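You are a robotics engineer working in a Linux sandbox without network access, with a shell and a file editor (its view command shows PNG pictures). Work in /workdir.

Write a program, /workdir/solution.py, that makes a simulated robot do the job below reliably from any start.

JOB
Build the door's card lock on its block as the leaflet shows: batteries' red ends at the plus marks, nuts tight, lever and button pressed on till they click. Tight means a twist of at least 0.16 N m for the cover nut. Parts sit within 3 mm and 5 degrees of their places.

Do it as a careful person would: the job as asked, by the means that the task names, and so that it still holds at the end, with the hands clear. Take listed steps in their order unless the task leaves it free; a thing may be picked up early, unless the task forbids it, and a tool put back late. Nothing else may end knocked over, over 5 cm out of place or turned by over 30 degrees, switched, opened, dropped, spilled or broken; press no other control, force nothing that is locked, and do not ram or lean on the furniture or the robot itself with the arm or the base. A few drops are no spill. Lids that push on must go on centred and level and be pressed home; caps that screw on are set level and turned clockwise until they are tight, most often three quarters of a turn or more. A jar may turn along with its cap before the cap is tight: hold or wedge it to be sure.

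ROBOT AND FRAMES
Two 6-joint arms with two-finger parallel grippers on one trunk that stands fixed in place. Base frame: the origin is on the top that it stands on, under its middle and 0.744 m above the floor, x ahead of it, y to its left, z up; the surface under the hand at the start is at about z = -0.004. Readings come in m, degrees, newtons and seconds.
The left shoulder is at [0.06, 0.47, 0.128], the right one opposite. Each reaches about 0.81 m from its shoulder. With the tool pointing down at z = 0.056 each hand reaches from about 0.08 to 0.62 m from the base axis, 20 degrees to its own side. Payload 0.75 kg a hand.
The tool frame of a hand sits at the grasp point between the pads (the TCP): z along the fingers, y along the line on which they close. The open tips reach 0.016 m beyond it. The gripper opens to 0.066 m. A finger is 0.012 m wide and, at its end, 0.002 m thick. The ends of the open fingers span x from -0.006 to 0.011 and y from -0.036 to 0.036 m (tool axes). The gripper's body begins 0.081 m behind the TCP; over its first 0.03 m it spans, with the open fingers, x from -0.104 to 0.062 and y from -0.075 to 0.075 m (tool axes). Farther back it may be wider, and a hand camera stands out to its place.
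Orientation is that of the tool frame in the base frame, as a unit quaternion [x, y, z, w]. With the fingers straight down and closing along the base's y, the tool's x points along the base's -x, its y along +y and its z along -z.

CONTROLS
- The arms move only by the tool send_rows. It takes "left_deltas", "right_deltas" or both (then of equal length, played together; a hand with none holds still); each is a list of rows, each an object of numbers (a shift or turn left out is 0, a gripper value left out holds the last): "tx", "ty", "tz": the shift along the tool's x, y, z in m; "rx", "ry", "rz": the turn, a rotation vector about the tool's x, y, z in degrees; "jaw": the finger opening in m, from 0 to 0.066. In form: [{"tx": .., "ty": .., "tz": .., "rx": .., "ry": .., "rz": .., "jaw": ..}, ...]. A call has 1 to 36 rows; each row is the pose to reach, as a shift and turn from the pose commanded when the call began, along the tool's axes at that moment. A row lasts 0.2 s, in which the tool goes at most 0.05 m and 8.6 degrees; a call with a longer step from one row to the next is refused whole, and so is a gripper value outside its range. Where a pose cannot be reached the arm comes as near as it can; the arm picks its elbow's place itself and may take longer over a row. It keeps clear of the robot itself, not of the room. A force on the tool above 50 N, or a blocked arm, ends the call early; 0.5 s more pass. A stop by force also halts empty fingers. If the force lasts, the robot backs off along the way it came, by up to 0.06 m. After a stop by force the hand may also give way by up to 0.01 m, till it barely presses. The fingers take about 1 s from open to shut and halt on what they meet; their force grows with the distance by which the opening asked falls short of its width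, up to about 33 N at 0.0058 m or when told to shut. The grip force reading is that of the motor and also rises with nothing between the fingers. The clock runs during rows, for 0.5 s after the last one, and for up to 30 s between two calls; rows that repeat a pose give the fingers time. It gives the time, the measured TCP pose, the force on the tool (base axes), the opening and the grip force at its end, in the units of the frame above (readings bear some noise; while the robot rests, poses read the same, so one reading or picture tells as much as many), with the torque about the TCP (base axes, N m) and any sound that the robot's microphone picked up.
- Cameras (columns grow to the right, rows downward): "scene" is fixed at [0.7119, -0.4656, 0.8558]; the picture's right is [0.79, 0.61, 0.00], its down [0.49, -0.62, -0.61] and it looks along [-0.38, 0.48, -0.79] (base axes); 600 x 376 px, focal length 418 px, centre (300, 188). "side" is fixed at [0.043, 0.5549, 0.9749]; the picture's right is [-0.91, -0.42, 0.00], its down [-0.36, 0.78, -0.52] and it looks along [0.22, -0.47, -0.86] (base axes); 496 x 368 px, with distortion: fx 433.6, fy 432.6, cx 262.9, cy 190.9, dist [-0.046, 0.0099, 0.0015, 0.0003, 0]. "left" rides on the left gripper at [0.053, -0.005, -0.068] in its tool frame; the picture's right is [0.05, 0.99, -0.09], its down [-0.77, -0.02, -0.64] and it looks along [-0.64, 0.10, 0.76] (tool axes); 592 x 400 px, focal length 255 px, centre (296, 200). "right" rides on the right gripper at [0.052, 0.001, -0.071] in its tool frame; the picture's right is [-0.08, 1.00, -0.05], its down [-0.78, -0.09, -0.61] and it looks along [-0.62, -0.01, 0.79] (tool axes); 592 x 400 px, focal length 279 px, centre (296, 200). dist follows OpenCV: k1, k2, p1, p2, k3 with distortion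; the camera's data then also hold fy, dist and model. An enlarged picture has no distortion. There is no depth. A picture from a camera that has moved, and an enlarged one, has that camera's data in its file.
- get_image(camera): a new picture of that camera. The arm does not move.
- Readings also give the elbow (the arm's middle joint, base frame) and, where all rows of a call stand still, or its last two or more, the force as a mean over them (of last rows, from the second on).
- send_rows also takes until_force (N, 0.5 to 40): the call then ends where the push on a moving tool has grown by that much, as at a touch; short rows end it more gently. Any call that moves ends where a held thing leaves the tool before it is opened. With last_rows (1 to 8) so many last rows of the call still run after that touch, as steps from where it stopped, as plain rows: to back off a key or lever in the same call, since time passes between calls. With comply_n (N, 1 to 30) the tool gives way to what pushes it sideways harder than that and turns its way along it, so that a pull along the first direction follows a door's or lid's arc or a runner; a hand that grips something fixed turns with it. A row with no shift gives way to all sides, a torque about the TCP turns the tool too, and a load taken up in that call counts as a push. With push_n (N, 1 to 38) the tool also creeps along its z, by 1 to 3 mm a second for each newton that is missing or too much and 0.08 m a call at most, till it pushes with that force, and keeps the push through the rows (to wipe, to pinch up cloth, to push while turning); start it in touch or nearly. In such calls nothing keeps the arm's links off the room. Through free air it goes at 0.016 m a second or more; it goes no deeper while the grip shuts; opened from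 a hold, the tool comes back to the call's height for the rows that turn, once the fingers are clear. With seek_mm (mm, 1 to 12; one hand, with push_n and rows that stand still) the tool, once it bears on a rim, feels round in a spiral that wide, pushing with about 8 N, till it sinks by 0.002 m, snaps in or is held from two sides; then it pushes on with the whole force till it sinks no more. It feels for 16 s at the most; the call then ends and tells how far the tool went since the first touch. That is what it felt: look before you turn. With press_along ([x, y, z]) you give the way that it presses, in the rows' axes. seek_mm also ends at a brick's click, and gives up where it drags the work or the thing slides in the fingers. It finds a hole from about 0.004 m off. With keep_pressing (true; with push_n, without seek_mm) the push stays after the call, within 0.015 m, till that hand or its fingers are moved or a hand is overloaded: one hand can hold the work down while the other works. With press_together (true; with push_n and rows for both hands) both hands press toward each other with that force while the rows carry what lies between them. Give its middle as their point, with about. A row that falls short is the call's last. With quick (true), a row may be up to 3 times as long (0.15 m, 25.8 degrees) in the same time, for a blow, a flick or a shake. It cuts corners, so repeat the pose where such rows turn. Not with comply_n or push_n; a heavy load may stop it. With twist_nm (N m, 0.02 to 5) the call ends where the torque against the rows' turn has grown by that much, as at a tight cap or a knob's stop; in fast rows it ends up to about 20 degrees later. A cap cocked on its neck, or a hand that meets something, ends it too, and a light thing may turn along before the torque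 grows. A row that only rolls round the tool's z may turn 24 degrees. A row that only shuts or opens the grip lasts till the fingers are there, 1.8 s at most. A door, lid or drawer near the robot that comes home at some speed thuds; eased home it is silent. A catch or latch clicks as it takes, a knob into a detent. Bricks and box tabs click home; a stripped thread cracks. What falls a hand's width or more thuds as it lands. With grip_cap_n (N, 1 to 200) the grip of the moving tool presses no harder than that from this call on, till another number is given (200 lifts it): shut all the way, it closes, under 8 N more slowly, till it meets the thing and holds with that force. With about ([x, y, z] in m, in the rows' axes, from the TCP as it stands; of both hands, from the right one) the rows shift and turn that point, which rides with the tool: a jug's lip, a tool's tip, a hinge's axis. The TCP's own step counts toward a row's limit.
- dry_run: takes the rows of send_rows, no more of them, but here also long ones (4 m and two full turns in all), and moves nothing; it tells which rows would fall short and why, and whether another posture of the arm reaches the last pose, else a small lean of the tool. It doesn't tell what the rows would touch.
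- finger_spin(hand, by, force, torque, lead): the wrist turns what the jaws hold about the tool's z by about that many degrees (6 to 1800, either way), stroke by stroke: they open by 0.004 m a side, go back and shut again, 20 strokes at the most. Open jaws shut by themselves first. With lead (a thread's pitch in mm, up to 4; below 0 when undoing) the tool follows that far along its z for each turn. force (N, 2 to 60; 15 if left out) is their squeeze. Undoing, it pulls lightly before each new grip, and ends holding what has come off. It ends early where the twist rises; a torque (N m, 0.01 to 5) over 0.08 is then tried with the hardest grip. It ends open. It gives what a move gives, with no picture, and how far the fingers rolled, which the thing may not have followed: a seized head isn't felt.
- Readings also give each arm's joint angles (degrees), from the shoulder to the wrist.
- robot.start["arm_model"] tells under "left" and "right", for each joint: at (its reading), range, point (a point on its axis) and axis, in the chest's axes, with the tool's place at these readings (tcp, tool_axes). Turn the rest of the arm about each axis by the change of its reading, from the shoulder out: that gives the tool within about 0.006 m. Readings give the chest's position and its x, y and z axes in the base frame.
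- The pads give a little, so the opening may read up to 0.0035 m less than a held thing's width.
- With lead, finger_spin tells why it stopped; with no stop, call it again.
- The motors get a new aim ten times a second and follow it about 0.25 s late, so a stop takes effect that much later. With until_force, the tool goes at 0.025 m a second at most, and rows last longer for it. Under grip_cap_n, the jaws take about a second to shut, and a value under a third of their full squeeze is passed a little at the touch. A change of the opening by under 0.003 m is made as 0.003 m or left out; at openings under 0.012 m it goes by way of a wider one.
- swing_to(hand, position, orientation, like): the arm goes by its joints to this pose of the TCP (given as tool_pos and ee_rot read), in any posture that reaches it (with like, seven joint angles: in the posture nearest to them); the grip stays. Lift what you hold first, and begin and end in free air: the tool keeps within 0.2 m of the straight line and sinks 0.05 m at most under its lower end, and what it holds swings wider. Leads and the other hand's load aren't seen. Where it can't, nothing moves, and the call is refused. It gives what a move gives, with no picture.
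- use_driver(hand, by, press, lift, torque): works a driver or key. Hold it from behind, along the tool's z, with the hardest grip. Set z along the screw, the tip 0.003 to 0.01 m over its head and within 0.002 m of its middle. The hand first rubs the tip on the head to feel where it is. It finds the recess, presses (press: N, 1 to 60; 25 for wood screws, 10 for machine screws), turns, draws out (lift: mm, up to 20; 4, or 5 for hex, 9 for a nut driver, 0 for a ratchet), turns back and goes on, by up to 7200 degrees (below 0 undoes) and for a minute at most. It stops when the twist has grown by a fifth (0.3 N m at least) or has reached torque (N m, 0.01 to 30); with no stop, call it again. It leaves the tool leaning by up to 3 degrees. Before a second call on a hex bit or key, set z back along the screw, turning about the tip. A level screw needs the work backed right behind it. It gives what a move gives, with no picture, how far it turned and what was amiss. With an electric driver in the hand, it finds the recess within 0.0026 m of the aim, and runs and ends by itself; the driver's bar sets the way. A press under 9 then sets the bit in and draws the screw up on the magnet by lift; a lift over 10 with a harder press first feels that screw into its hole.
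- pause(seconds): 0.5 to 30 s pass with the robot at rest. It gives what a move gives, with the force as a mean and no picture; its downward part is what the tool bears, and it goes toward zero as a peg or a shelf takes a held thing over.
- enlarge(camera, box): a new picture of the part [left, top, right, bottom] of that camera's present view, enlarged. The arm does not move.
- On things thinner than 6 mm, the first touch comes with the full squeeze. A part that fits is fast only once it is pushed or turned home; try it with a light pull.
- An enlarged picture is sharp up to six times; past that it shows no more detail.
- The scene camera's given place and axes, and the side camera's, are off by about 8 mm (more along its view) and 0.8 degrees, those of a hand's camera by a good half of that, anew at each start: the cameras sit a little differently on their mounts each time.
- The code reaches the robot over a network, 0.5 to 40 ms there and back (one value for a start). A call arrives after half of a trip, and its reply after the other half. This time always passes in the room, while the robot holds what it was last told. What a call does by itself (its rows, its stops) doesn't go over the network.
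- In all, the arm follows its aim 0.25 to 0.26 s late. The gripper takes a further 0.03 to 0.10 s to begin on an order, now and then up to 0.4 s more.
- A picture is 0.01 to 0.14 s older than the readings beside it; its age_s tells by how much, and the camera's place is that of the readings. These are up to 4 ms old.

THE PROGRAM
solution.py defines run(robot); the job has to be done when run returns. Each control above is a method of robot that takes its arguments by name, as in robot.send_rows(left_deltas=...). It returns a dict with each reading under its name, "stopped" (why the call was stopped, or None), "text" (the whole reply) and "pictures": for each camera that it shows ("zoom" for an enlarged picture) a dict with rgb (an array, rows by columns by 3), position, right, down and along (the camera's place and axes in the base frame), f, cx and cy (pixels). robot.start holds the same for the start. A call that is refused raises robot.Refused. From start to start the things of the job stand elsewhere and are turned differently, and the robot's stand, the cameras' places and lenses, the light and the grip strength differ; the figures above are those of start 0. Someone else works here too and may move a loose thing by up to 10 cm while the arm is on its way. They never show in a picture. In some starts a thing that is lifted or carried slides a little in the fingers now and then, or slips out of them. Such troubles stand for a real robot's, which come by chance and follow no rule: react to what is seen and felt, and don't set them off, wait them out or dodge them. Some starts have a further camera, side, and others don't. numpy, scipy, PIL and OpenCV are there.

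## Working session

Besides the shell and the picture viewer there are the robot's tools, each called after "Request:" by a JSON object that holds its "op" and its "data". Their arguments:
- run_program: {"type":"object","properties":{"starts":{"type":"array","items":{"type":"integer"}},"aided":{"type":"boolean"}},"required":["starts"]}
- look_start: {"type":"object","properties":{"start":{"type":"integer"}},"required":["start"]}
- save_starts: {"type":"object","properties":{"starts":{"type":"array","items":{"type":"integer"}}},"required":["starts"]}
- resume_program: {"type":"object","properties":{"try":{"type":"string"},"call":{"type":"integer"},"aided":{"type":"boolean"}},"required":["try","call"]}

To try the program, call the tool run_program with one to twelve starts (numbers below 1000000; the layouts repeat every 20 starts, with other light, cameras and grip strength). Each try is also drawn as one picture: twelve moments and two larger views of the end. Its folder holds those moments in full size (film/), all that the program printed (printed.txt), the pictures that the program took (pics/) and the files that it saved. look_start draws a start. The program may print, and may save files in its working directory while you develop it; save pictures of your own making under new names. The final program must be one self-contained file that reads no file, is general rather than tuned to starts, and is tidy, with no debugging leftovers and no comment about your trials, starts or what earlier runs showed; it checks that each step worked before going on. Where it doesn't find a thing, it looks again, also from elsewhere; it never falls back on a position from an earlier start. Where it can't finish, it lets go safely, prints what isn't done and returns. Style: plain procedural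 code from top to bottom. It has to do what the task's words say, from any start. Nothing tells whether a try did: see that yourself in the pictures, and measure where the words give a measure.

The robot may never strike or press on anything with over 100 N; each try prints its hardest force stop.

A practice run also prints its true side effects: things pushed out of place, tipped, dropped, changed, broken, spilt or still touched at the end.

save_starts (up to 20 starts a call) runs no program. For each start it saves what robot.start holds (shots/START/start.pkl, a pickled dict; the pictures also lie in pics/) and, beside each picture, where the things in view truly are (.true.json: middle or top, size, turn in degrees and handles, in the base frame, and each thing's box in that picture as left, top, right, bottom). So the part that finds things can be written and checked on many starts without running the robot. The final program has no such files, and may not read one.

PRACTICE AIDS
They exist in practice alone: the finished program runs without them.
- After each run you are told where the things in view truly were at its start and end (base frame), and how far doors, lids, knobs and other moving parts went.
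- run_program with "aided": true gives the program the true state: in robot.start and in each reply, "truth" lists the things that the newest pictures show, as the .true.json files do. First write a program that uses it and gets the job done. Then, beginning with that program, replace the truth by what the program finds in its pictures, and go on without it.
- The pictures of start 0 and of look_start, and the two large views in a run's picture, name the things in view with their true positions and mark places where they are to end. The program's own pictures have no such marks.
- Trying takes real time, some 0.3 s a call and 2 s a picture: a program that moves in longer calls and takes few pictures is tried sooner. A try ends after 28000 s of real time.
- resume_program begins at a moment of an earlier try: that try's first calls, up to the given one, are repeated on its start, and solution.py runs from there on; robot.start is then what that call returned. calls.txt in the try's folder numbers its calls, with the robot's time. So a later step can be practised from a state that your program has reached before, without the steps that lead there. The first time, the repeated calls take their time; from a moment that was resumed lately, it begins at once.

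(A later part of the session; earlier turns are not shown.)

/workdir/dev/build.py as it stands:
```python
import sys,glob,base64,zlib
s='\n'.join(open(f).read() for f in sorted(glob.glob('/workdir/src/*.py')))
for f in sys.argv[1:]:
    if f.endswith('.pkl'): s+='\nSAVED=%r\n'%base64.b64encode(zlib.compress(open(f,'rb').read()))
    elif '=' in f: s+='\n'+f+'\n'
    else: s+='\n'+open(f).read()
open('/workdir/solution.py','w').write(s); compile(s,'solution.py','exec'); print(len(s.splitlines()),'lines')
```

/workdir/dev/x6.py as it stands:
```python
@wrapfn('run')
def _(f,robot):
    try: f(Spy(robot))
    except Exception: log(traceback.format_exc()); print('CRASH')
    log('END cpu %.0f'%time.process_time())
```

```bash
cd /workdir && python3 dev/build.py dev/hooks.py dev/x6.py ATTEMPTS=4 && wc -l solution.py src/*
```

```text
2186 lines
  2186 solution.py
    75 src/a_geom.py
   183 src/b_shape.py
   205 src/c_fit.py
   193 src/d_parts.py
   253 src/e_arm.py
    84 src/f_look.py
   233 src/g_plan.py
   294 src/h_find.py
   444 src/i_work.py
    80 src/j_start.py
  4230 total
```

Request:
{"op": "run_program", "data": {"starts": [78,79,80,81,82,83,84,85,86,87,89,96]}}

```text
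start 78: the program ran to its end; ended at 777 s after 361 calls; force stops 0; side effects: none; picture: runs/038_start78/film.png
truly, at the start (base frame, m): square spindle middle [0.433, 0.197, 0.039], turned 78.0 degrees; spring cassette middle [0.358, 0.326, 0.011], turned 27.0 degrees; clutch wheel middle [0.315, 0.178, 0.011], turned -52.0 degrees; bolt bush middle [0.35, -0.311, 0.011], turned -110.0 degrees; lock motor middle [0.288, 0.215, 0.015], turned -65.0 degrees; reader circuit middle [0.453, 0.34, 0.013], turned -154.0 degrees; battery holder middle [0.385, -0.395, 0.012], turned 3.0 degrees; lock battery middle [0.546, -0.3, 0.009], turned 12.0 degrees; lock battery middle [0.24, -0.355, 0.011], turned 176.0 degrees; lock battery middle [0.505, -0.168, 0.011], turned 77.0 degrees; lock cover middle [0.3, -0.074, 0.026], turned -85.0 degrees; cover nut middle [0.258, 0.329, 0.013], turned -20.0 degrees; cover nut middle [0.289, -0.39, 0.013], turned 162.0 degrees; bolt button middle [0.417, -0.459, 0.005], turned 127.0 degrees; lock lever middle [0.177, 0.145, 0.017], turned 174.0 degrees; lock block middle [0.408, -0.047, 0.047], turned -84.0 degrees
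truly, at the end (base frame, m): square spindle middle [0.402, 0.008, 0.065], turned -84.0 degrees; spring cassette middle [0.402, 0.008, 0.057], turned 6.0 degrees; clutch wheel middle [0.402, 0.008, 0.069], turned -176.0 degrees; bolt bush middle [0.397, 0.055, 0.057], turned -152.0 degrees; lock motor middle [0.406, -0.035, 0.061], turned 95.0 degrees; reader circuit middle [0.41, -0.071, 0.059], turned -84.0 degrees; battery holder middle [0.252, 0.005, 0.027], turned 97.0 degrees; lock battery middle [0.242, 0.005, 0.031], turned -82.0 degrees; lock battery middle [0.237, 0.003, 0.018], turned 97.0 degrees; lock battery middle [0.505, -0.168, 0.012], turned 77.0 degrees; lock cover middle [0.312, -0.071, 0.026], turned -88.0 degrees; cover nut middle [0.258, 0.329, 0.013], turned -20.0 degrees; cover nut middle [0.289, -0.39, 0.013], turned 162.0 degrees; bolt button middle [0.417, -0.459, 0.005], turned 127.0 degrees; lock lever middle [0.177, 0.145, 0.017], turned 174.0 degrees; door lock work board middle [0.348, -0.053, 0.01], turned -84.0 degrees
Once more: the circuit has moved.
Once more: the battery does not sit as it should.
Once more: the lock can't be made out.
Once more: the battery is not where it was.
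Stopped because no hand can take the battery as it lies.  Not fitted: battery, battery, cover, nut, nut, lever, button.

start 79: the program ran to its end; ended at 1429 s after 763 calls; force stops 0; side effects: none; picture: runs/038_start79/film.png
truly, at the start (base frame, m): square spindle middle [0.464, 0.285, 0.043], turned 102.0 degrees; spring cassette middle [0.524, 0.409, 0.015], turned 73.0 degrees; clutch wheel middle [0.381, 0.313, 0.015], turned -52.0 degrees; bolt bush middle [0.331, 0.459, 0.01], turned 123.0 degrees; lock motor middle [0.415, 0.353, 0.02], turned -48.0 degrees; reader circuit middle [0.394, 0.466, 0.012], turned 165.0 degrees; battery holder middle [0.334, -0.358, 0.012], turned 75.0 degrees; lock battery middle [0.172, -0.19, 0.016], turned 98.0 degrees; lock battery middle [0.332, -0.23, 0.016], turned 160.0 degrees; lock battery middle [0.212, -0.119, 0.016], turned 71.0 degrees; lock cover middle [0.212, 0.089, 0.03], turned 69.0 degrees; cover nut middle [0.25, -0.196, 0.018], turned -48.0 degrees; cover nut middle [0.248, -0.249, 0.018], turned 46.0 degrees; bolt button middle [0.294, -0.297, 0.021], turned -61.0 degrees; lock lever middle [0.297, 0.293, 0.021], turned 59.0 degrees; lock block middle [0.39, 0.052, 0.051], turned -96.0 degrees
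truly, at the end (base frame, m): square spindle middle [0.396, 0.107, 0.069], turned -7.0 degrees; spring cassette middle [0.396, 0.107, 0.061], turned -97.0 degrees; clutch wheel middle [0.396, 0.107, 0.073], turned 83.0 degrees; bolt bush middle [0.4, 0.153, 0.062], turned -64.0 degrees; lock motor middle [0.392, 0.063, 0.066], turned 84.0 degrees; reader circuit middle [0.388, 0.027, 0.064], turned -96.0 degrees; battery holder middle [0.381, -0.035, 0.063], turned -95.0 degrees; lock battery middle [0.382, -0.036, 0.065], turned 85.0 degrees; lock battery middle [0.399, -0.037, 0.065], turned -95.0 degrees; lock battery middle [0.364, -0.035, 0.065], turned -95.0 degrees; lock cover middle [0.39, 0.051, 0.074], turned -96.0 degrees; cover nut middle [0.404, 0.187, 0.092], turned -121.0 degrees; cover nut middle [0.376, -0.083, 0.092], turned 56.0 degrees; bolt button middle [0.401, 0.153, 0.096], turned -157.0 degrees; lock lever middle [0.357, 0.111, 0.102], turned -96.0 degrees; door lock work board middle [0.331, 0.058, 0.015], turned -96.0 degrees
Once more: the nut is not where it was.
The lock is built.

start 80: the program ran to its end; ended at 492 s after 240 calls; force stops 0; side effects: none; picture: runs/038_start80/film.png
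truly, at the start (base frame, m): square spindle middle [0.427, 0.303, 0.041], turned -14.0 degrees; spring cassette middle [0.4, 0.454, 0.008], turned -47.0 degrees; clutch wheel middle [0.473, 0.341, 0.013], turned -128.0 degrees; bolt bush middle [0.455, 0.377, 0.013], turned 87.0 degrees; lock motor middle [0.33, 0.246, 0.017], turned -178.0 degrees; reader circuit middle [0.218, 0.402, 0.015], turned -77.0 degrees; battery holder middle [0.241, -0.255, 0.014], turned -178.0 degrees; lock battery middle [0.501, -0.234, 0.013], turned 60.0 degrees; lock battery middle [0.326, -0.142, 0.013], turned 176.0 degrees; lock battery middle [0.205, -0.038, 0.013], turned -137.0 degrees; lock cover middle [0.277, 0.041, 0.028], turned 98.0 degrees; cover nut middle [0.321, -0.198, 0.015], turned -21.0 degrees; cover nut middle [0.331, -0.375, 0.006], turned 45.0 degrees; bolt button middle [0.386, -0.377, 0.007], turned 86.0 degrees; lock lever middle [0.172, 0.267, 0.016], turned -57.0 degrees; lock block middle [0.412, 0.048, 0.049], turned -87.0 degrees
truly, at the end (base frame, m): square spindle middle [0.408, 0.103, 0.067], turned -177.0 degrees; spring cassette middle [0.408, 0.103, 0.059], turned 93.0 degrees; clutch wheel middle [0.408, 0.103, 0.071], turned -90.0 degrees; bolt bush middle [0.405, 0.15, 0.059], turned 70.0 degrees; lock motor middle [0.411, 0.061, 0.063], turned 94.0 degrees; reader circuit middle [0.218, 0.402, 0.015], turned -77.0 degrees; battery holder middle [0.241, -0.255, 0.014], turned -178.0 degrees; lock battery middle [0.501, -0.234, 0.013], turned 60.0 degrees; lock battery middle [0.326, -0.142, 0.013], turned 176.0 degrees; lock battery middle [0.205, -0.038, 0.013], turned -137.0 degrees; lock cover middle [0.277, 0.041, 0.028],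 turned 98.0 degrees; cover nut middle [0.321, -0.198, 0.015], turned -21.0 degrees; cover nut middle [0.331, -0.375, 0.006], turned 45.0 degrees; bolt button middle [0.386, -0.377, 0.007], turned 86.0 degrees; lock lever middle [0.172, 0.267, 0.016], turned -57.0 degrees; lock block middle [0.412, 0.048, 0.049], turned -86.0 degrees
Once more: the circuit is not in the fingers as it should be.
Once more: the circuit is not in the fingers as it should be.
Once more: the circuit is not in the fingers as it should be.
Stopped because the circuit is not where it was.  Not fitted: circuit, holder, battery, battery, battery, cover, nut, nut, lever, button.

start 81: the program ran to its end; ended at 793 s after 459 calls; force stops 0; side effects: none; picture: runs/038_start81/film.png
truly, at the start (base frame, m): square spindle middle [0.451, 0.321, 0.042], turned 107.0 degrees; spring cassette middle [0.513, 0.464, 0.012], turned 121.0 degrees; clutch wheel middle [0.294, 0.283, 0.014], turned -170.0 degrees; bolt bush middle [0.441, 0.482, 0.003], turned -70.0 degrees; lock motor middle [0.182, 0.155, 0.018], turned -21.0 degrees; reader circuit middle [0.312, 0.425, 0.016], turned 65.0 degrees; battery holder middle [0.465, -0.264, 0.015], turned 29.0 degrees; lock battery middle [0.424, -0.212, 0.015], turned -168.0 degrees; lock battery middle [0.377, -0.17, 0.015], turned 96.0 degrees; lock battery middle [0.19, -0.142, 0.015], turned 34.0 degrees; lock cover middle [0.26, 0.078, 0.029], turned 92.0 degrees; cover nut middle [0.284, -0.213, 0.016], turned 179.0 degrees; cover nut middle [0.314, -0.337, 0.005], turned -169.0 degrees; bolt button middle [0.379, -0.275, 0.019], turned -173.0 degrees; lock lever middle [0.226, 0.348, 0.026], turned 179.0 degrees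; lock block middle [0.398, 0.081, 0.05], turned -91.0 degrees
truly, at the end (base frame, m): square spindle middle [0.399, 0.136, 0.068], turned -2.0 degrees; spring cassette middle [0.398, 0.136, 0.06], turned 180.0 degrees; clutch wheel middle [0.398, 0.137, 0.072], turned -93.0 degrees; bolt bush middle [0.4, 0.183, 0.06], turned -98.0 degrees; lock motor middle [0.399, 0.093, 0.064], turned 89.0 degrees; reader circuit middle [0.398, 0.058, 0.062], turned -91.0 degrees; battery holder middle [0.369, -0.004, 0.061], turned -92.0 degrees; lock battery middle [0.386, -0.005, 0.065], turned -92.0 degrees; lock battery middle [0.369, -0.004, 0.066], turned 88.0 degrees; lock battery middle [0.352, -0.004, 0.066], turned -92.0 degrees; lock cover middle [0.26, 0.078, 0.029], turned 92.0 degrees; cover nut middle [0.284, -0.213, 0.016], turned 179.0 degrees; cover nut middle [0.314, -0.337, 0.005], turned -169.0 degrees; bolt button middle [0.379, -0.275, 0.019], turned -173.0 degrees; lock lever middle [0.226, 0.348, 0.026], turned 179.0 degrees; lock block middle [0.398, 0.081, 0.05], turned -91.0 degrees
Once more: the battery does not sit as it should.
Once more: the battery is not where it was.
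Once more: no battery was found.
Stopped because no battery was found.  Not fitted: battery, cover, nut, nut, lever, button.

start 82: the program ran to its end; ended at 1380 s after 772 calls; force stops 0; side effects: none; picture: runs/038_start82/film.png
truly, at the start (base frame, m): square spindle middle [0.431, 0.19, 0.038], turned -87.0 degrees; spring cassette middle [0.281, 0.296, 0.01], turned -85.0 degrees; clutch wheel middle [0.314, 0.163, 0.01], turned 20.0 degrees; bolt bush middle [0.364, 0.32, 0.01], turned -162.0 degrees; lock motor middle [0.291, 0.226, 0.014], turned -49.0 degrees; reader circuit middle [0.475, 0.291, 0.012], turned -127.0 degrees; battery holder middle [0.458, -0.395, 0.011], turned -132.0 degrees; lock battery middle [0.224, -0.371, 0.011], turned -169.0 degrees; lock battery middle [0.37, -0.332, 0.011], turned 3.0 degrees; lock battery middle [0.259, -0.241, 0.011], turned 20.0 degrees; lock cover middle [0.255, -0.065, 0.025], turned 94.0 degrees; cover nut middle [0.288, -0.302, 0.012], turned 133.0 degrees; cover nut middle [0.342, -0.408, 0.012], turned -128.0 degrees; bolt button middle [0.373, -0.39, 0.015], turned 91.0 degrees; lock lever middle [0.19, 0.174, 0.016], turned 31.0 degrees; lock block middle [0.4, -0.054, 0.046], turned -86.0 degrees
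truly, at the end (base frame, m): square spindle middle [0.396, 0.001, 0.064], turned 92.0 degrees; spring cassette middle [0.396, 0.001, 0.056], turned -87.0 degrees; clutch wheel middle [0.396, 0.001, 0.068], turned 2.0 degrees; bolt bush middle [0.393, 0.048, 0.056], turned -65.0 degrees; lock motor middle [0.399, -0.042, 0.06], turned 94.0 degrees; reader circuit middle [0.402, -0.078, 0.058], turned -86.0 degrees; battery holder middle [0.407, -0.14, 0.057], turned -86.0 degrees; lock battery middle [0.425, -0.139, 0.06], turned -86.0 degrees; lock battery middle [0.406, -0.141, 0.06], turned 94.0 degrees; lock battery middle [0.389, -0.142, 0.06], turned -86.0 degrees; lock cover middle [0.4, -0.054, 0.069], turned -86.0 degrees; cover nut middle [0.39, 0.082, 0.087], turned 52.0 degrees; cover nut middle [0.41, -0.189, 0.087], turned -127.0 degrees; bolt button middle [0.392, 0.048, 0.091], turned -172.0 degrees; lock lever middle [0.356, 0.0, 0.097], turned -88.0 degrees; lock block middle [0.4, -0.053, 0.046], turned -86.0 degrees
The lock is built.

start 83: the program ran to its end; ended at 1356 s after 719 calls; force stops 0; side effects: none; picture: runs/038_start83/film.png
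truly, at the start (base frame, m): square spindle middle [0.491, 0.265, 0.042], turned -142.0 degrees; spring cassette middle [0.468, 0.403, 0.014], turned -66.0 degrees; clutch wheel middle [0.439, 0.253, 0.014], turned -142.0 degrees; bolt bush middle [0.391, 0.447, 0.004], turned 37.0 degrees; lock motor middle [0.226, 0.204, 0.019], turned -9.0 degrees; reader circuit middle [0.376, 0.368, 0.017], turned 168.0 degrees; battery holder middle [0.253, -0.353, 0.012], turned -5.0 degrees; lock battery middle [0.451, -0.208, 0.015], turned 24.0 degrees; lock battery middle [0.166, -0.178, 0.015], turned 93.0 degrees; lock battery middle [0.244, -0.137, 0.015], turned 105.0 degrees; lock cover middle [0.269, 0.05, 0.029], turned 83.0 degrees; cover nut middle [0.244, -0.203, 0.017], turned 76.0 degrees; cover nut middle [0.284, -0.276, 0.017], turned 143.0 degrees; bolt button middle [0.376, -0.252, 0.02], turned 48.0 degrees; lock lever middle [0.239, 0.324, 0.017], turned -110.0 degrees; lock block middle [0.413, 0.032, 0.05], turned -97.0 degrees
truly, at the end (base frame, m): square spindle middle [0.419, 0.087, 0.068], turned -96.0 degrees; spring cassette middle [0.419, 0.087, 0.06], turned -6.0 degrees; clutch wheel middle [0.419, 0.087, 0.072], turned -97.0 degrees; bolt bush middle [0.425, 0.134, 0.061], turned 40.0 degrees; lock motor middle [0.414, 0.044, 0.065], turned 83.0 degrees; reader circuit middle [0.41, 0.009, 0.063], turned -97.0 degrees; battery holder middle [0.403, -0.054, 0.062], turned -97.0 degrees; lock battery middle [0.42, -0.056, 0.064], turned -97.0 degrees; lock battery middle [0.402, -0.054, 0.064], turned 83.0 degrees; lock battery middle [0.385, -0.052, 0.064], turned -97.0 degrees; lock cover middle [0.412, 0.034, 0.073], turned -97.0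 degrees; cover nut middle [0.428, 0.168, 0.091], turned -6.0 degrees; cover nut middle [0.396, -0.102, 0.092], turned 164.0 degrees; bolt button middle [0.424, 0.134, 0.095], turned -48.0 degrees; lock lever middle [0.38, 0.092, 0.101], turned -96.0 degrees; door lock work board middle [0.353, 0.04, 0.014], turned -97.0 degrees
Once more: the lever has moved.
The lock is built.

start 84: the program ran to its end; ended at 1334 s after 712 calls; force stops 0; side effects: none; picture: runs/038_start84/film.png
truly, at the start (base frame, m): square spindle middle [0.466, 0.234, 0.043], turned -15.0 degrees; spring cassette middle [0.436, 0.4, 0.01], turned 122.0 degrees; clutch wheel middle [0.392, 0.27, 0.015], turned 34.0 degrees; bolt bush middle [0.364, -0.316, 0.016], turned -170.0 degrees; lock motor middle [0.205, 0.12, 0.02], turned -166.0 degrees; reader circuit middle [0.293, 0.372, 0.018], turned -52.0 degrees; battery holder middle [0.241, -0.355, 0.017], turned -127.0 degrees; lock battery middle [0.25, -0.288, 0.016], turned 154.0 degrees; lock battery middle [0.542, -0.245, 0.016], turned 174.0 degrees; lock battery middle [0.262, -0.238, 0.016], turned 36.0 degrees; lock cover middle [0.285, -0.016, 0.03], turned 93.0 degrees; cover nut middle [0.372, -0.365, 0.018], turned -133.0 degrees; cover nut middle [0.458, 0.307, 0.018], turned 153.0 degrees; bolt button middle [0.407, -0.425, 0.01], turned 6.0 degrees; lock lever middle [0.269, 0.24, 0.022], turned 75.0 degrees; lock block middle [0.43, -0.008, 0.052], turned -87.0 degrees
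truly, at the end (base frame, m): square spindle middle [0.427, 0.047, 0.069], turned 4.0 degrees; spring cassette middle [0.427, 0.047, 0.061], turned 4.0 degrees; clutch wheel middle [0.427, 0.047, 0.073], turned 93.0 degrees; bolt bush middle [0.425, 0.094, 0.062], turned -41.0 degrees; lock motor middle [0.429, 0.004, 0.066], turned 93.0 degrees; reader circuit middle [0.43, -0.031, 0.064], turned -87.0 degrees; battery holder middle [0.435, -0.095, 0.063], turned -88.0 degrees; lock battery middle [0.453, -0.093, 0.065], turned -87.0 degrees; lock battery middle [0.435, -0.094, 0.065], turned 92.0 degrees; lock battery middle [0.417, -0.095, 0.065], turned -88.0 degrees; lock cover middle [0.431, -0.007, 0.074], turned -87.0 degrees; cover nut middle [0.437, -0.144, 0.093], turned -126.0 degrees; cover nut middle [0.422, 0.128, 0.093], turned 67.0 degrees; bolt button middle [0.424, 0.094, 0.096], turned -2.0 degrees; lock lever middle [0.387, 0.044, 0.103], turned -85.0 degrees
Once more: the battery is not where it was.
The lock is built.

start 85: the program ran to its end; ended at 682 s after 320 calls; force stops 0; side effects: none; picture: runs/038_start85/film.png
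truly, at the start (base frame, m): square spindle middle [0.447, 0.348, 0.038], turned 7.0 degrees; spring cassette middle [0.399, 0.474, 0.01], turned -90.0 degrees; clutch wheel middle [0.35, 0.352, 0.01], turned -31.0 degrees; bolt bush middle [0.294, -0.179, 0.01], turned -94.0 degrees; lock motor middle [0.442, 0.389, 0.014], turned -136.0 degrees; reader circuit middle [0.204, 0.482, 0.012], turned 58.0 degrees; battery holder middle [0.243, -0.258, 0.011], turned -41.0 degrees; lock battery middle [0.216, -0.096, 0.01], turned 104.0 degrees; lock battery middle [0.225, -0.182, 0.01], turned 94.0 degrees; lock battery middle [0.475, -0.147, 0.01], turned 132.0 degrees; lock cover middle [0.232, 0.127, 0.025], turned 89.0 degrees; cover nut middle [0.475, 0.441, 0.012], turned 114.0 degrees; cover nut middle [0.267, -0.103, 0.012], turned 96.0 degrees; bolt button middle [0.314, -0.25, 0.015], turned -128.0 degrees; lock lever middle [0.184, 0.358, 0.013], turned -55.0 degrees; lock block middle [0.393, 0.109, 0.046], turned -91.0 degrees
truly, at the end (base frame, m): square spindle middle [0.401, 0.164, 0.064], turned -93.0 degrees; spring cassette middle [0.401, 0.164, 0.056], turned 177.0 degrees; clutch wheel middle [0.401, 0.164, 0.068], turned -3.0 degrees; bolt bush middle [0.404, 0.21, 0.056], turned -114.0 degrees; lock motor middle [0.4, 0.121, 0.06], turned 88.0 degrees; reader circuit middle [0.204, 0.482, 0.012], turned 58.0 degrees; battery holder middle [0.243, -0.258, 0.011], turned -41.0 degrees; lock battery middle [0.216, -0.096, 0.01], turned 104.0 degrees; lock battery middle [0.225, -0.183, 0.01], turned 94.0 degrees; lock battery middle [0.475, -0.148, 0.01], turned 132.0 degrees; lock cover middle [0.232, 0.127, 0.025], turned 89.0 degrees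; cover nut middle [0.475, 0.441, 0.012], turned 114.0 degrees; cover nut middle [0.267, -0.103, 0.012], turned 96.0 degrees; bolt button middle [0.314, -0.25, 0.015], turned -128.0 degrees; lock lever middle [0.184, 0.357, 0.013], turned -55.0 degrees; door lock work board middle [0.334, 0.11, 0.009], turned -91.0 degrees
Once more: the cassette is not where it was.
Once more: the circuit is not in the fingers as it should be.
Once more: the circuit is not in the fingers as it should be.
Once more: the circuit is not where it was.
Stopped because no circuit was found.  Not fitted: circuit, holder, battery, battery, battery, cover, nut, nut, lever, button.

start 86: the program ran to its end; ended at 1485 s after 749 calls; force stops 0; side effects: none; picture: runs/038_start86/film.png
truly, at the start (base frame, m): square spindle middle [0.424, 0.245, 0.042], turned -22.0 degrees; spring cassette middle [0.488, 0.381, 0.014], turned -26.0 degrees; clutch wheel middle [0.15, 0.048, 0.014], turned -68.0 degrees; bolt bush middle [0.411, 0.391, 0.015], turned -125.0 degrees; lock motor middle [0.267, 0.221, 0.019], turned 160.0 degrees; reader circuit middle [0.323, 0.359, 0.017], turned -38.0 degrees; battery holder middle [0.352, -0.418, 0.01], turned -30.0 degrees; lock battery middle [0.129, -0.179, 0.015], turned 122.0 degrees; lock battery middle [0.481, -0.32, 0.004], turned 27.0 degrees; lock battery middle [0.281, -0.265, 0.015], turned 146.0 degrees; lock cover middle [0.213, 0.019, 0.029], turned 86.0 degrees; cover nut middle [0.188, -0.226, 0.017], turned -101.0 degrees; cover nut middle [0.135, -0.304, 0.017], turned -46.0 degrees; bolt button middle [0.235, -0.395, 0.01], turned -23.0 degrees; lock lever middle [0.185, 0.314, 0.021], turned 60.0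 degrees; lock block middle [0.358, 0.009, 0.051], turned -94.0 degrees
truly, at the end (base frame, m): square spindle middle [0.363, 0.064, 0.068], turned 174.0 degrees; spring cassette middle [0.363, 0.064, 0.06], turned 174.0 degrees; clutch wheel middle [0.363, 0.064, 0.072], turned 173.0 degrees; bolt bush middle [0.366, 0.111, 0.061], turned 140.0 degrees; lock motor middle [0.36, 0.021, 0.065], turned 86.0 degrees; reader circuit middle [0.358, -0.015, 0.063], turned -94.0 degrees; battery holder middle [0.353, -0.077, 0.062], turned -94.0 degrees; lock battery middle [0.336, -0.077, 0.064], turned -94.0 degrees; lock battery middle [0.372, -0.079, 0.064], turned -94.0 degrees; lock battery middle [0.354, -0.078, 0.064], turned 86.0 degrees; lock cover middle [0.36, 0.008, 0.073], turned -94.0 degrees; cover nut middle [0.369, 0.145, 0.092], turned -178.0 degrees; cover nut middle [0.35, -0.127, 0.092], turned -33.0 degrees; bolt button middle [0.235, -0.395, 0.01], turned -23.0 degrees; lock lever middle [0.324, 0.068, 0.102], turned -96.0 degrees
Once more: the bush is not where it was.
Once more: the button is not in the fingers as it should be.
Once more: a move was refused (row 4 steps farther than a row can; nothing moved).
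Once more: the button is not in the fingers as it should be.
Stopped because the button is not where it was.  Not fitted: button.

start 87: the program ran to its end; ended at 585 s after 324 calls; force stops 0; side effects: none; picture: runs/038_start87/film.png
truly, at the start (base frame, m): square spindle middle [0.408, 0.261, 0.041], turned -76.0 degrees; spring cassette middle [0.396, 0.409, 0.013], turned -23.0 degrees; clutch wheel middle [0.348, 0.243, 0.013], turned 64.0 degrees; bolt bush middle [0.475, 0.368, 0.013], turned 82.0 degrees; lock motor middle [0.291, 0.207, 0.017], turned 172.0 degrees; reader circuit middle [0.237, 0.415, 0.014], turned 10.0 degrees; battery holder middle [0.333, -0.389, 0.011], turned 66.0 degrees; lock battery middle [0.166, -0.17, 0.014], turned -45.0 degrees; lock battery middle [0.22, -0.177, 0.014], turned -65.0 degrees; lock battery middle [0.083, -0.057, 0.003], turned -91.0 degrees; lock cover middle [0.25, 0.02, 0.028], turned 93.0 degrees; cover nut middle [0.291, -0.155, 0.015], turned -120.0 degrees; cover nut middle [0.187, -0.339, 0.015], turned 10.0 degrees; bolt button middle [0.359, -0.31, 0.018], turned -30.0 degrees; lock lever middle [0.17, 0.271, 0.023], turned 169.0 degrees; lock block middle [0.382, 0.02, 0.049], turned -90.0 degrees
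truly, at the end (base frame, m): square spindle middle [0.382, 0.075, 0.067], turned 178.0 degrees; spring cassette middle [0.382, 0.075, 0.059], turned -2.0 degrees; clutch wheel middle [0.382, 0.075, 0.071], turned 86.0 degrees; bolt bush middle [0.381, 0.122, 0.059], turned -22.0 degrees; lock motor middle [0.381, 0.031, 0.063], turned -90.0 degrees; reader circuit middle [0.381, -0.004, 0.061], turned -90.0 degrees; battery holder middle [0.382, -0.067, 0.06], turned -90.0 degrees; lock battery middle [0.383, -0.068, 0.063], turned 90.0 degrees; lock battery middle [0.401, -0.066, 0.063], turned -90.0 degrees; lock battery middle [0.083, -0.057, 0.003], turned -91.0 degrees; lock cover middle [0.25, 0.02, 0.028], turned 93.0 degrees; cover nut middle [0.291, -0.155, 0.015], turned -120.0 degrees; cover nut middle [0.187, -0.339, 0.015], turned 10.0 degrees; bolt button middle [0.359, -0.31, 0.018], turned -30.0 degrees; lock lever middle [0.17, 0.271, 0.023], turned 169.0 degrees
Once more: there is no clear way for the hand.
Once more: there is no clear way for the hand.
Once more: there is no clear way for the hand.
Stopped because there is no clear way for the hand.  Not fitted: battery, cover, nut, nut, lever, button.

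start 89: the program ran to its end; ended at 1100 s after 544 calls; force stops 0; side effects: none; picture: runs/038_start89/film.png
truly, at the start (base frame, m): square spindle middle [0.467, 0.308, 0.041], turned 20.0 degrees; spring cassette middle [0.418, 0.448, 0.013], turned -69.0 degrees; clutch wheel middle [0.42, 0.322, 0.013], turned 23.0 degrees; bolt bush middle [0.302, -0.198, 0.014], turned 135.0 degrees; lock motor middle [0.322, 0.277, 0.018], turned -156.0 degrees; reader circuit middle [0.301, 0.367, 0.016], turned 110.0 degrees; battery holder middle [0.414, -0.24, 0.015], turned 3.0 degrees; lock battery middle [0.51, -0.086, 0.014], turned 96.0 degrees; lock battery middle [0.617, -0.198, 0.003], turned -85.0 degrees; lock battery middle [0.36, -0.137, 0.014], turned 151.0 degrees; lock cover middle [0.254, -0.062, 0.028], turned 84.0 degrees; cover nut middle [0.323, 0.451, 0.016], turned 77.0 degrees; cover nut middle [0.322, -0.234, 0.016], turned -130.0 degrees; bolt button middle [0.365, -0.313, 0.019], turned 125.0 degrees; lock lever middle [0.244, 0.179, 0.02], turned 94.0 degrees; lock block middle [0.424, 0.067, 0.05], turned -88.0 degrees
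truly, at the end (base frame, m): square spindle middle [0.422, 0.122, 0.067], turned -90.0 degrees; spring cassette middle [0.423, 0.122, 0.059], turned -91.0 degrees; clutch wheel middle [0.422, 0.122, 0.071], turned 86.0 degrees; bolt bush middle [0.421, 0.169, 0.06], turned 136.0 degrees; lock motor middle [0.423, 0.079, 0.064], turned -88.0 degrees; reader circuit middle [0.425, 0.043, 0.062], turned -88.0 degrees; battery holder middle [0.412, -0.014, 0.066], turned -86.0 degrees; lock battery middle [0.51, -0.086, 0.014], turned 96.0 degrees; lock battery middle [0.413, -0.014, 0.072], turned 94.0 degrees; lock battery middle [0.43, -0.014, 0.069], turned -86.0 degrees; lock cover middle [0.254, -0.062, 0.028], turned 84.0 degrees; cover nut middle [0.323, 0.451, 0.016], turned 77.0 degrees; cover nut middle [0.322, -0.234, 0.016], turned -130.0 degrees; bolt button middle [0.365, -0.313, 0.019], turned 125.0 degrees; lock lever middle [0.244, 0.179, 0.02], turned 94.0 degrees; door lock work board middle [0.364, 0.065, 0.013], turned -88.0 degrees
Once more: the battery does not sit as it should.
Once more: no hand can take the battery as it lies.
Once more: no hand can take the battery as it lies.
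Stopped because no hand can take the battery as it lies.  Not fitted: battery, battery, cover, nut, nut, lever, button.

start 96: the program ran to its end; ended at 558 s after 283 calls; force stops 0; side effects: none; picture: runs/038_start96/film.png
truly, at the start (base frame, m): square spindle middle [0.449, 0.232, 0.042], turned 71.0 degrees; spring cassette middle [0.504, 0.346, 0.014], turned 79.0 degrees; clutch wheel middle [0.364, 0.203, 0.014], turned -143.0 degrees; bolt bush middle [0.23, -0.354, 0.015], turned 113.0 degrees; lock motor middle [0.321, 0.267, 0.019], turned 152.0 degrees; reader circuit middle [0.167, 0.094, 0.015], turned 17.0 degrees; battery holder middle [0.37, -0.424, 0.011], turned -160.0 degrees; lock battery middle [0.553, -0.257, 0.004], turned -43.0 degrees; lock battery middle [0.48, -0.237, 0.015], turned -97.0 degrees; lock battery middle [0.233, -0.27, 0.015], turned -159.0 degrees; lock cover middle [0.251, 0.014, 0.029], turned 90.0 degrees; cover nut middle [0.287, -0.17, 0.017], turned -44.0 degrees; cover nut middle [0.295, 0.341, 0.017], turned -87.0 degrees; bolt button middle [0.324, -0.355, 0.02], turned -178.0 degrees; lock lever middle [0.246, 0.296, 0.026], turned -172.0 degrees; lock block middle [0.396, -0.007, 0.05], turned -91.0 degrees
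truly, at the end (base frame, m): square spindle middle [0.396, 0.048, 0.068], turned 89.0 degrees; spring cassette middle [0.396, 0.048, 0.06], turned -1.0 degrees; clutch wheel middle [0.396, 0.048, 0.072], turned -92.0 degrees; bolt bush middle [0.397, 0.095, 0.061], turned -159.0 degrees; lock motor middle [0.396, 0.004, 0.065], turned -91.0 degrees; reader circuit middle [0.395, -0.031, 0.063], turned -91.0 degrees; battery holder middle [0.394, -0.094, 0.062], turned -91.0 degrees; lock battery middle [0.553, -0.257, 0.004], turned -43.0 degrees; lock battery middle [0.48, -0.237, 0.015], turned -97.0 degrees; lock battery middle [0.412, -0.095, 0.064], turned -91.0 degrees; lock cover middle [0.251, 0.014, 0.029], turned 90.0 degrees; cover nut middle [0.287, -0.17, 0.017], turned -44.0 degrees; cover nut middle [0.295, 0.341, 0.017], turned -87.0 degrees; bolt button middle [0.324, -0.355, 0.02], turned -178.0 degrees; lock lever middle [0.246, 0.296, 0.026], turned -172.0 degrees
Once more: the bush is not where it was.
Once more: there is no clear way for the hand.
Once more: there is no clear way for the hand.
Once more: there is no clear way for the hand.
Stopped because there is no clear way for the hand.  Not fitted: battery, battery, cover, nut, nut, lever, button.
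```

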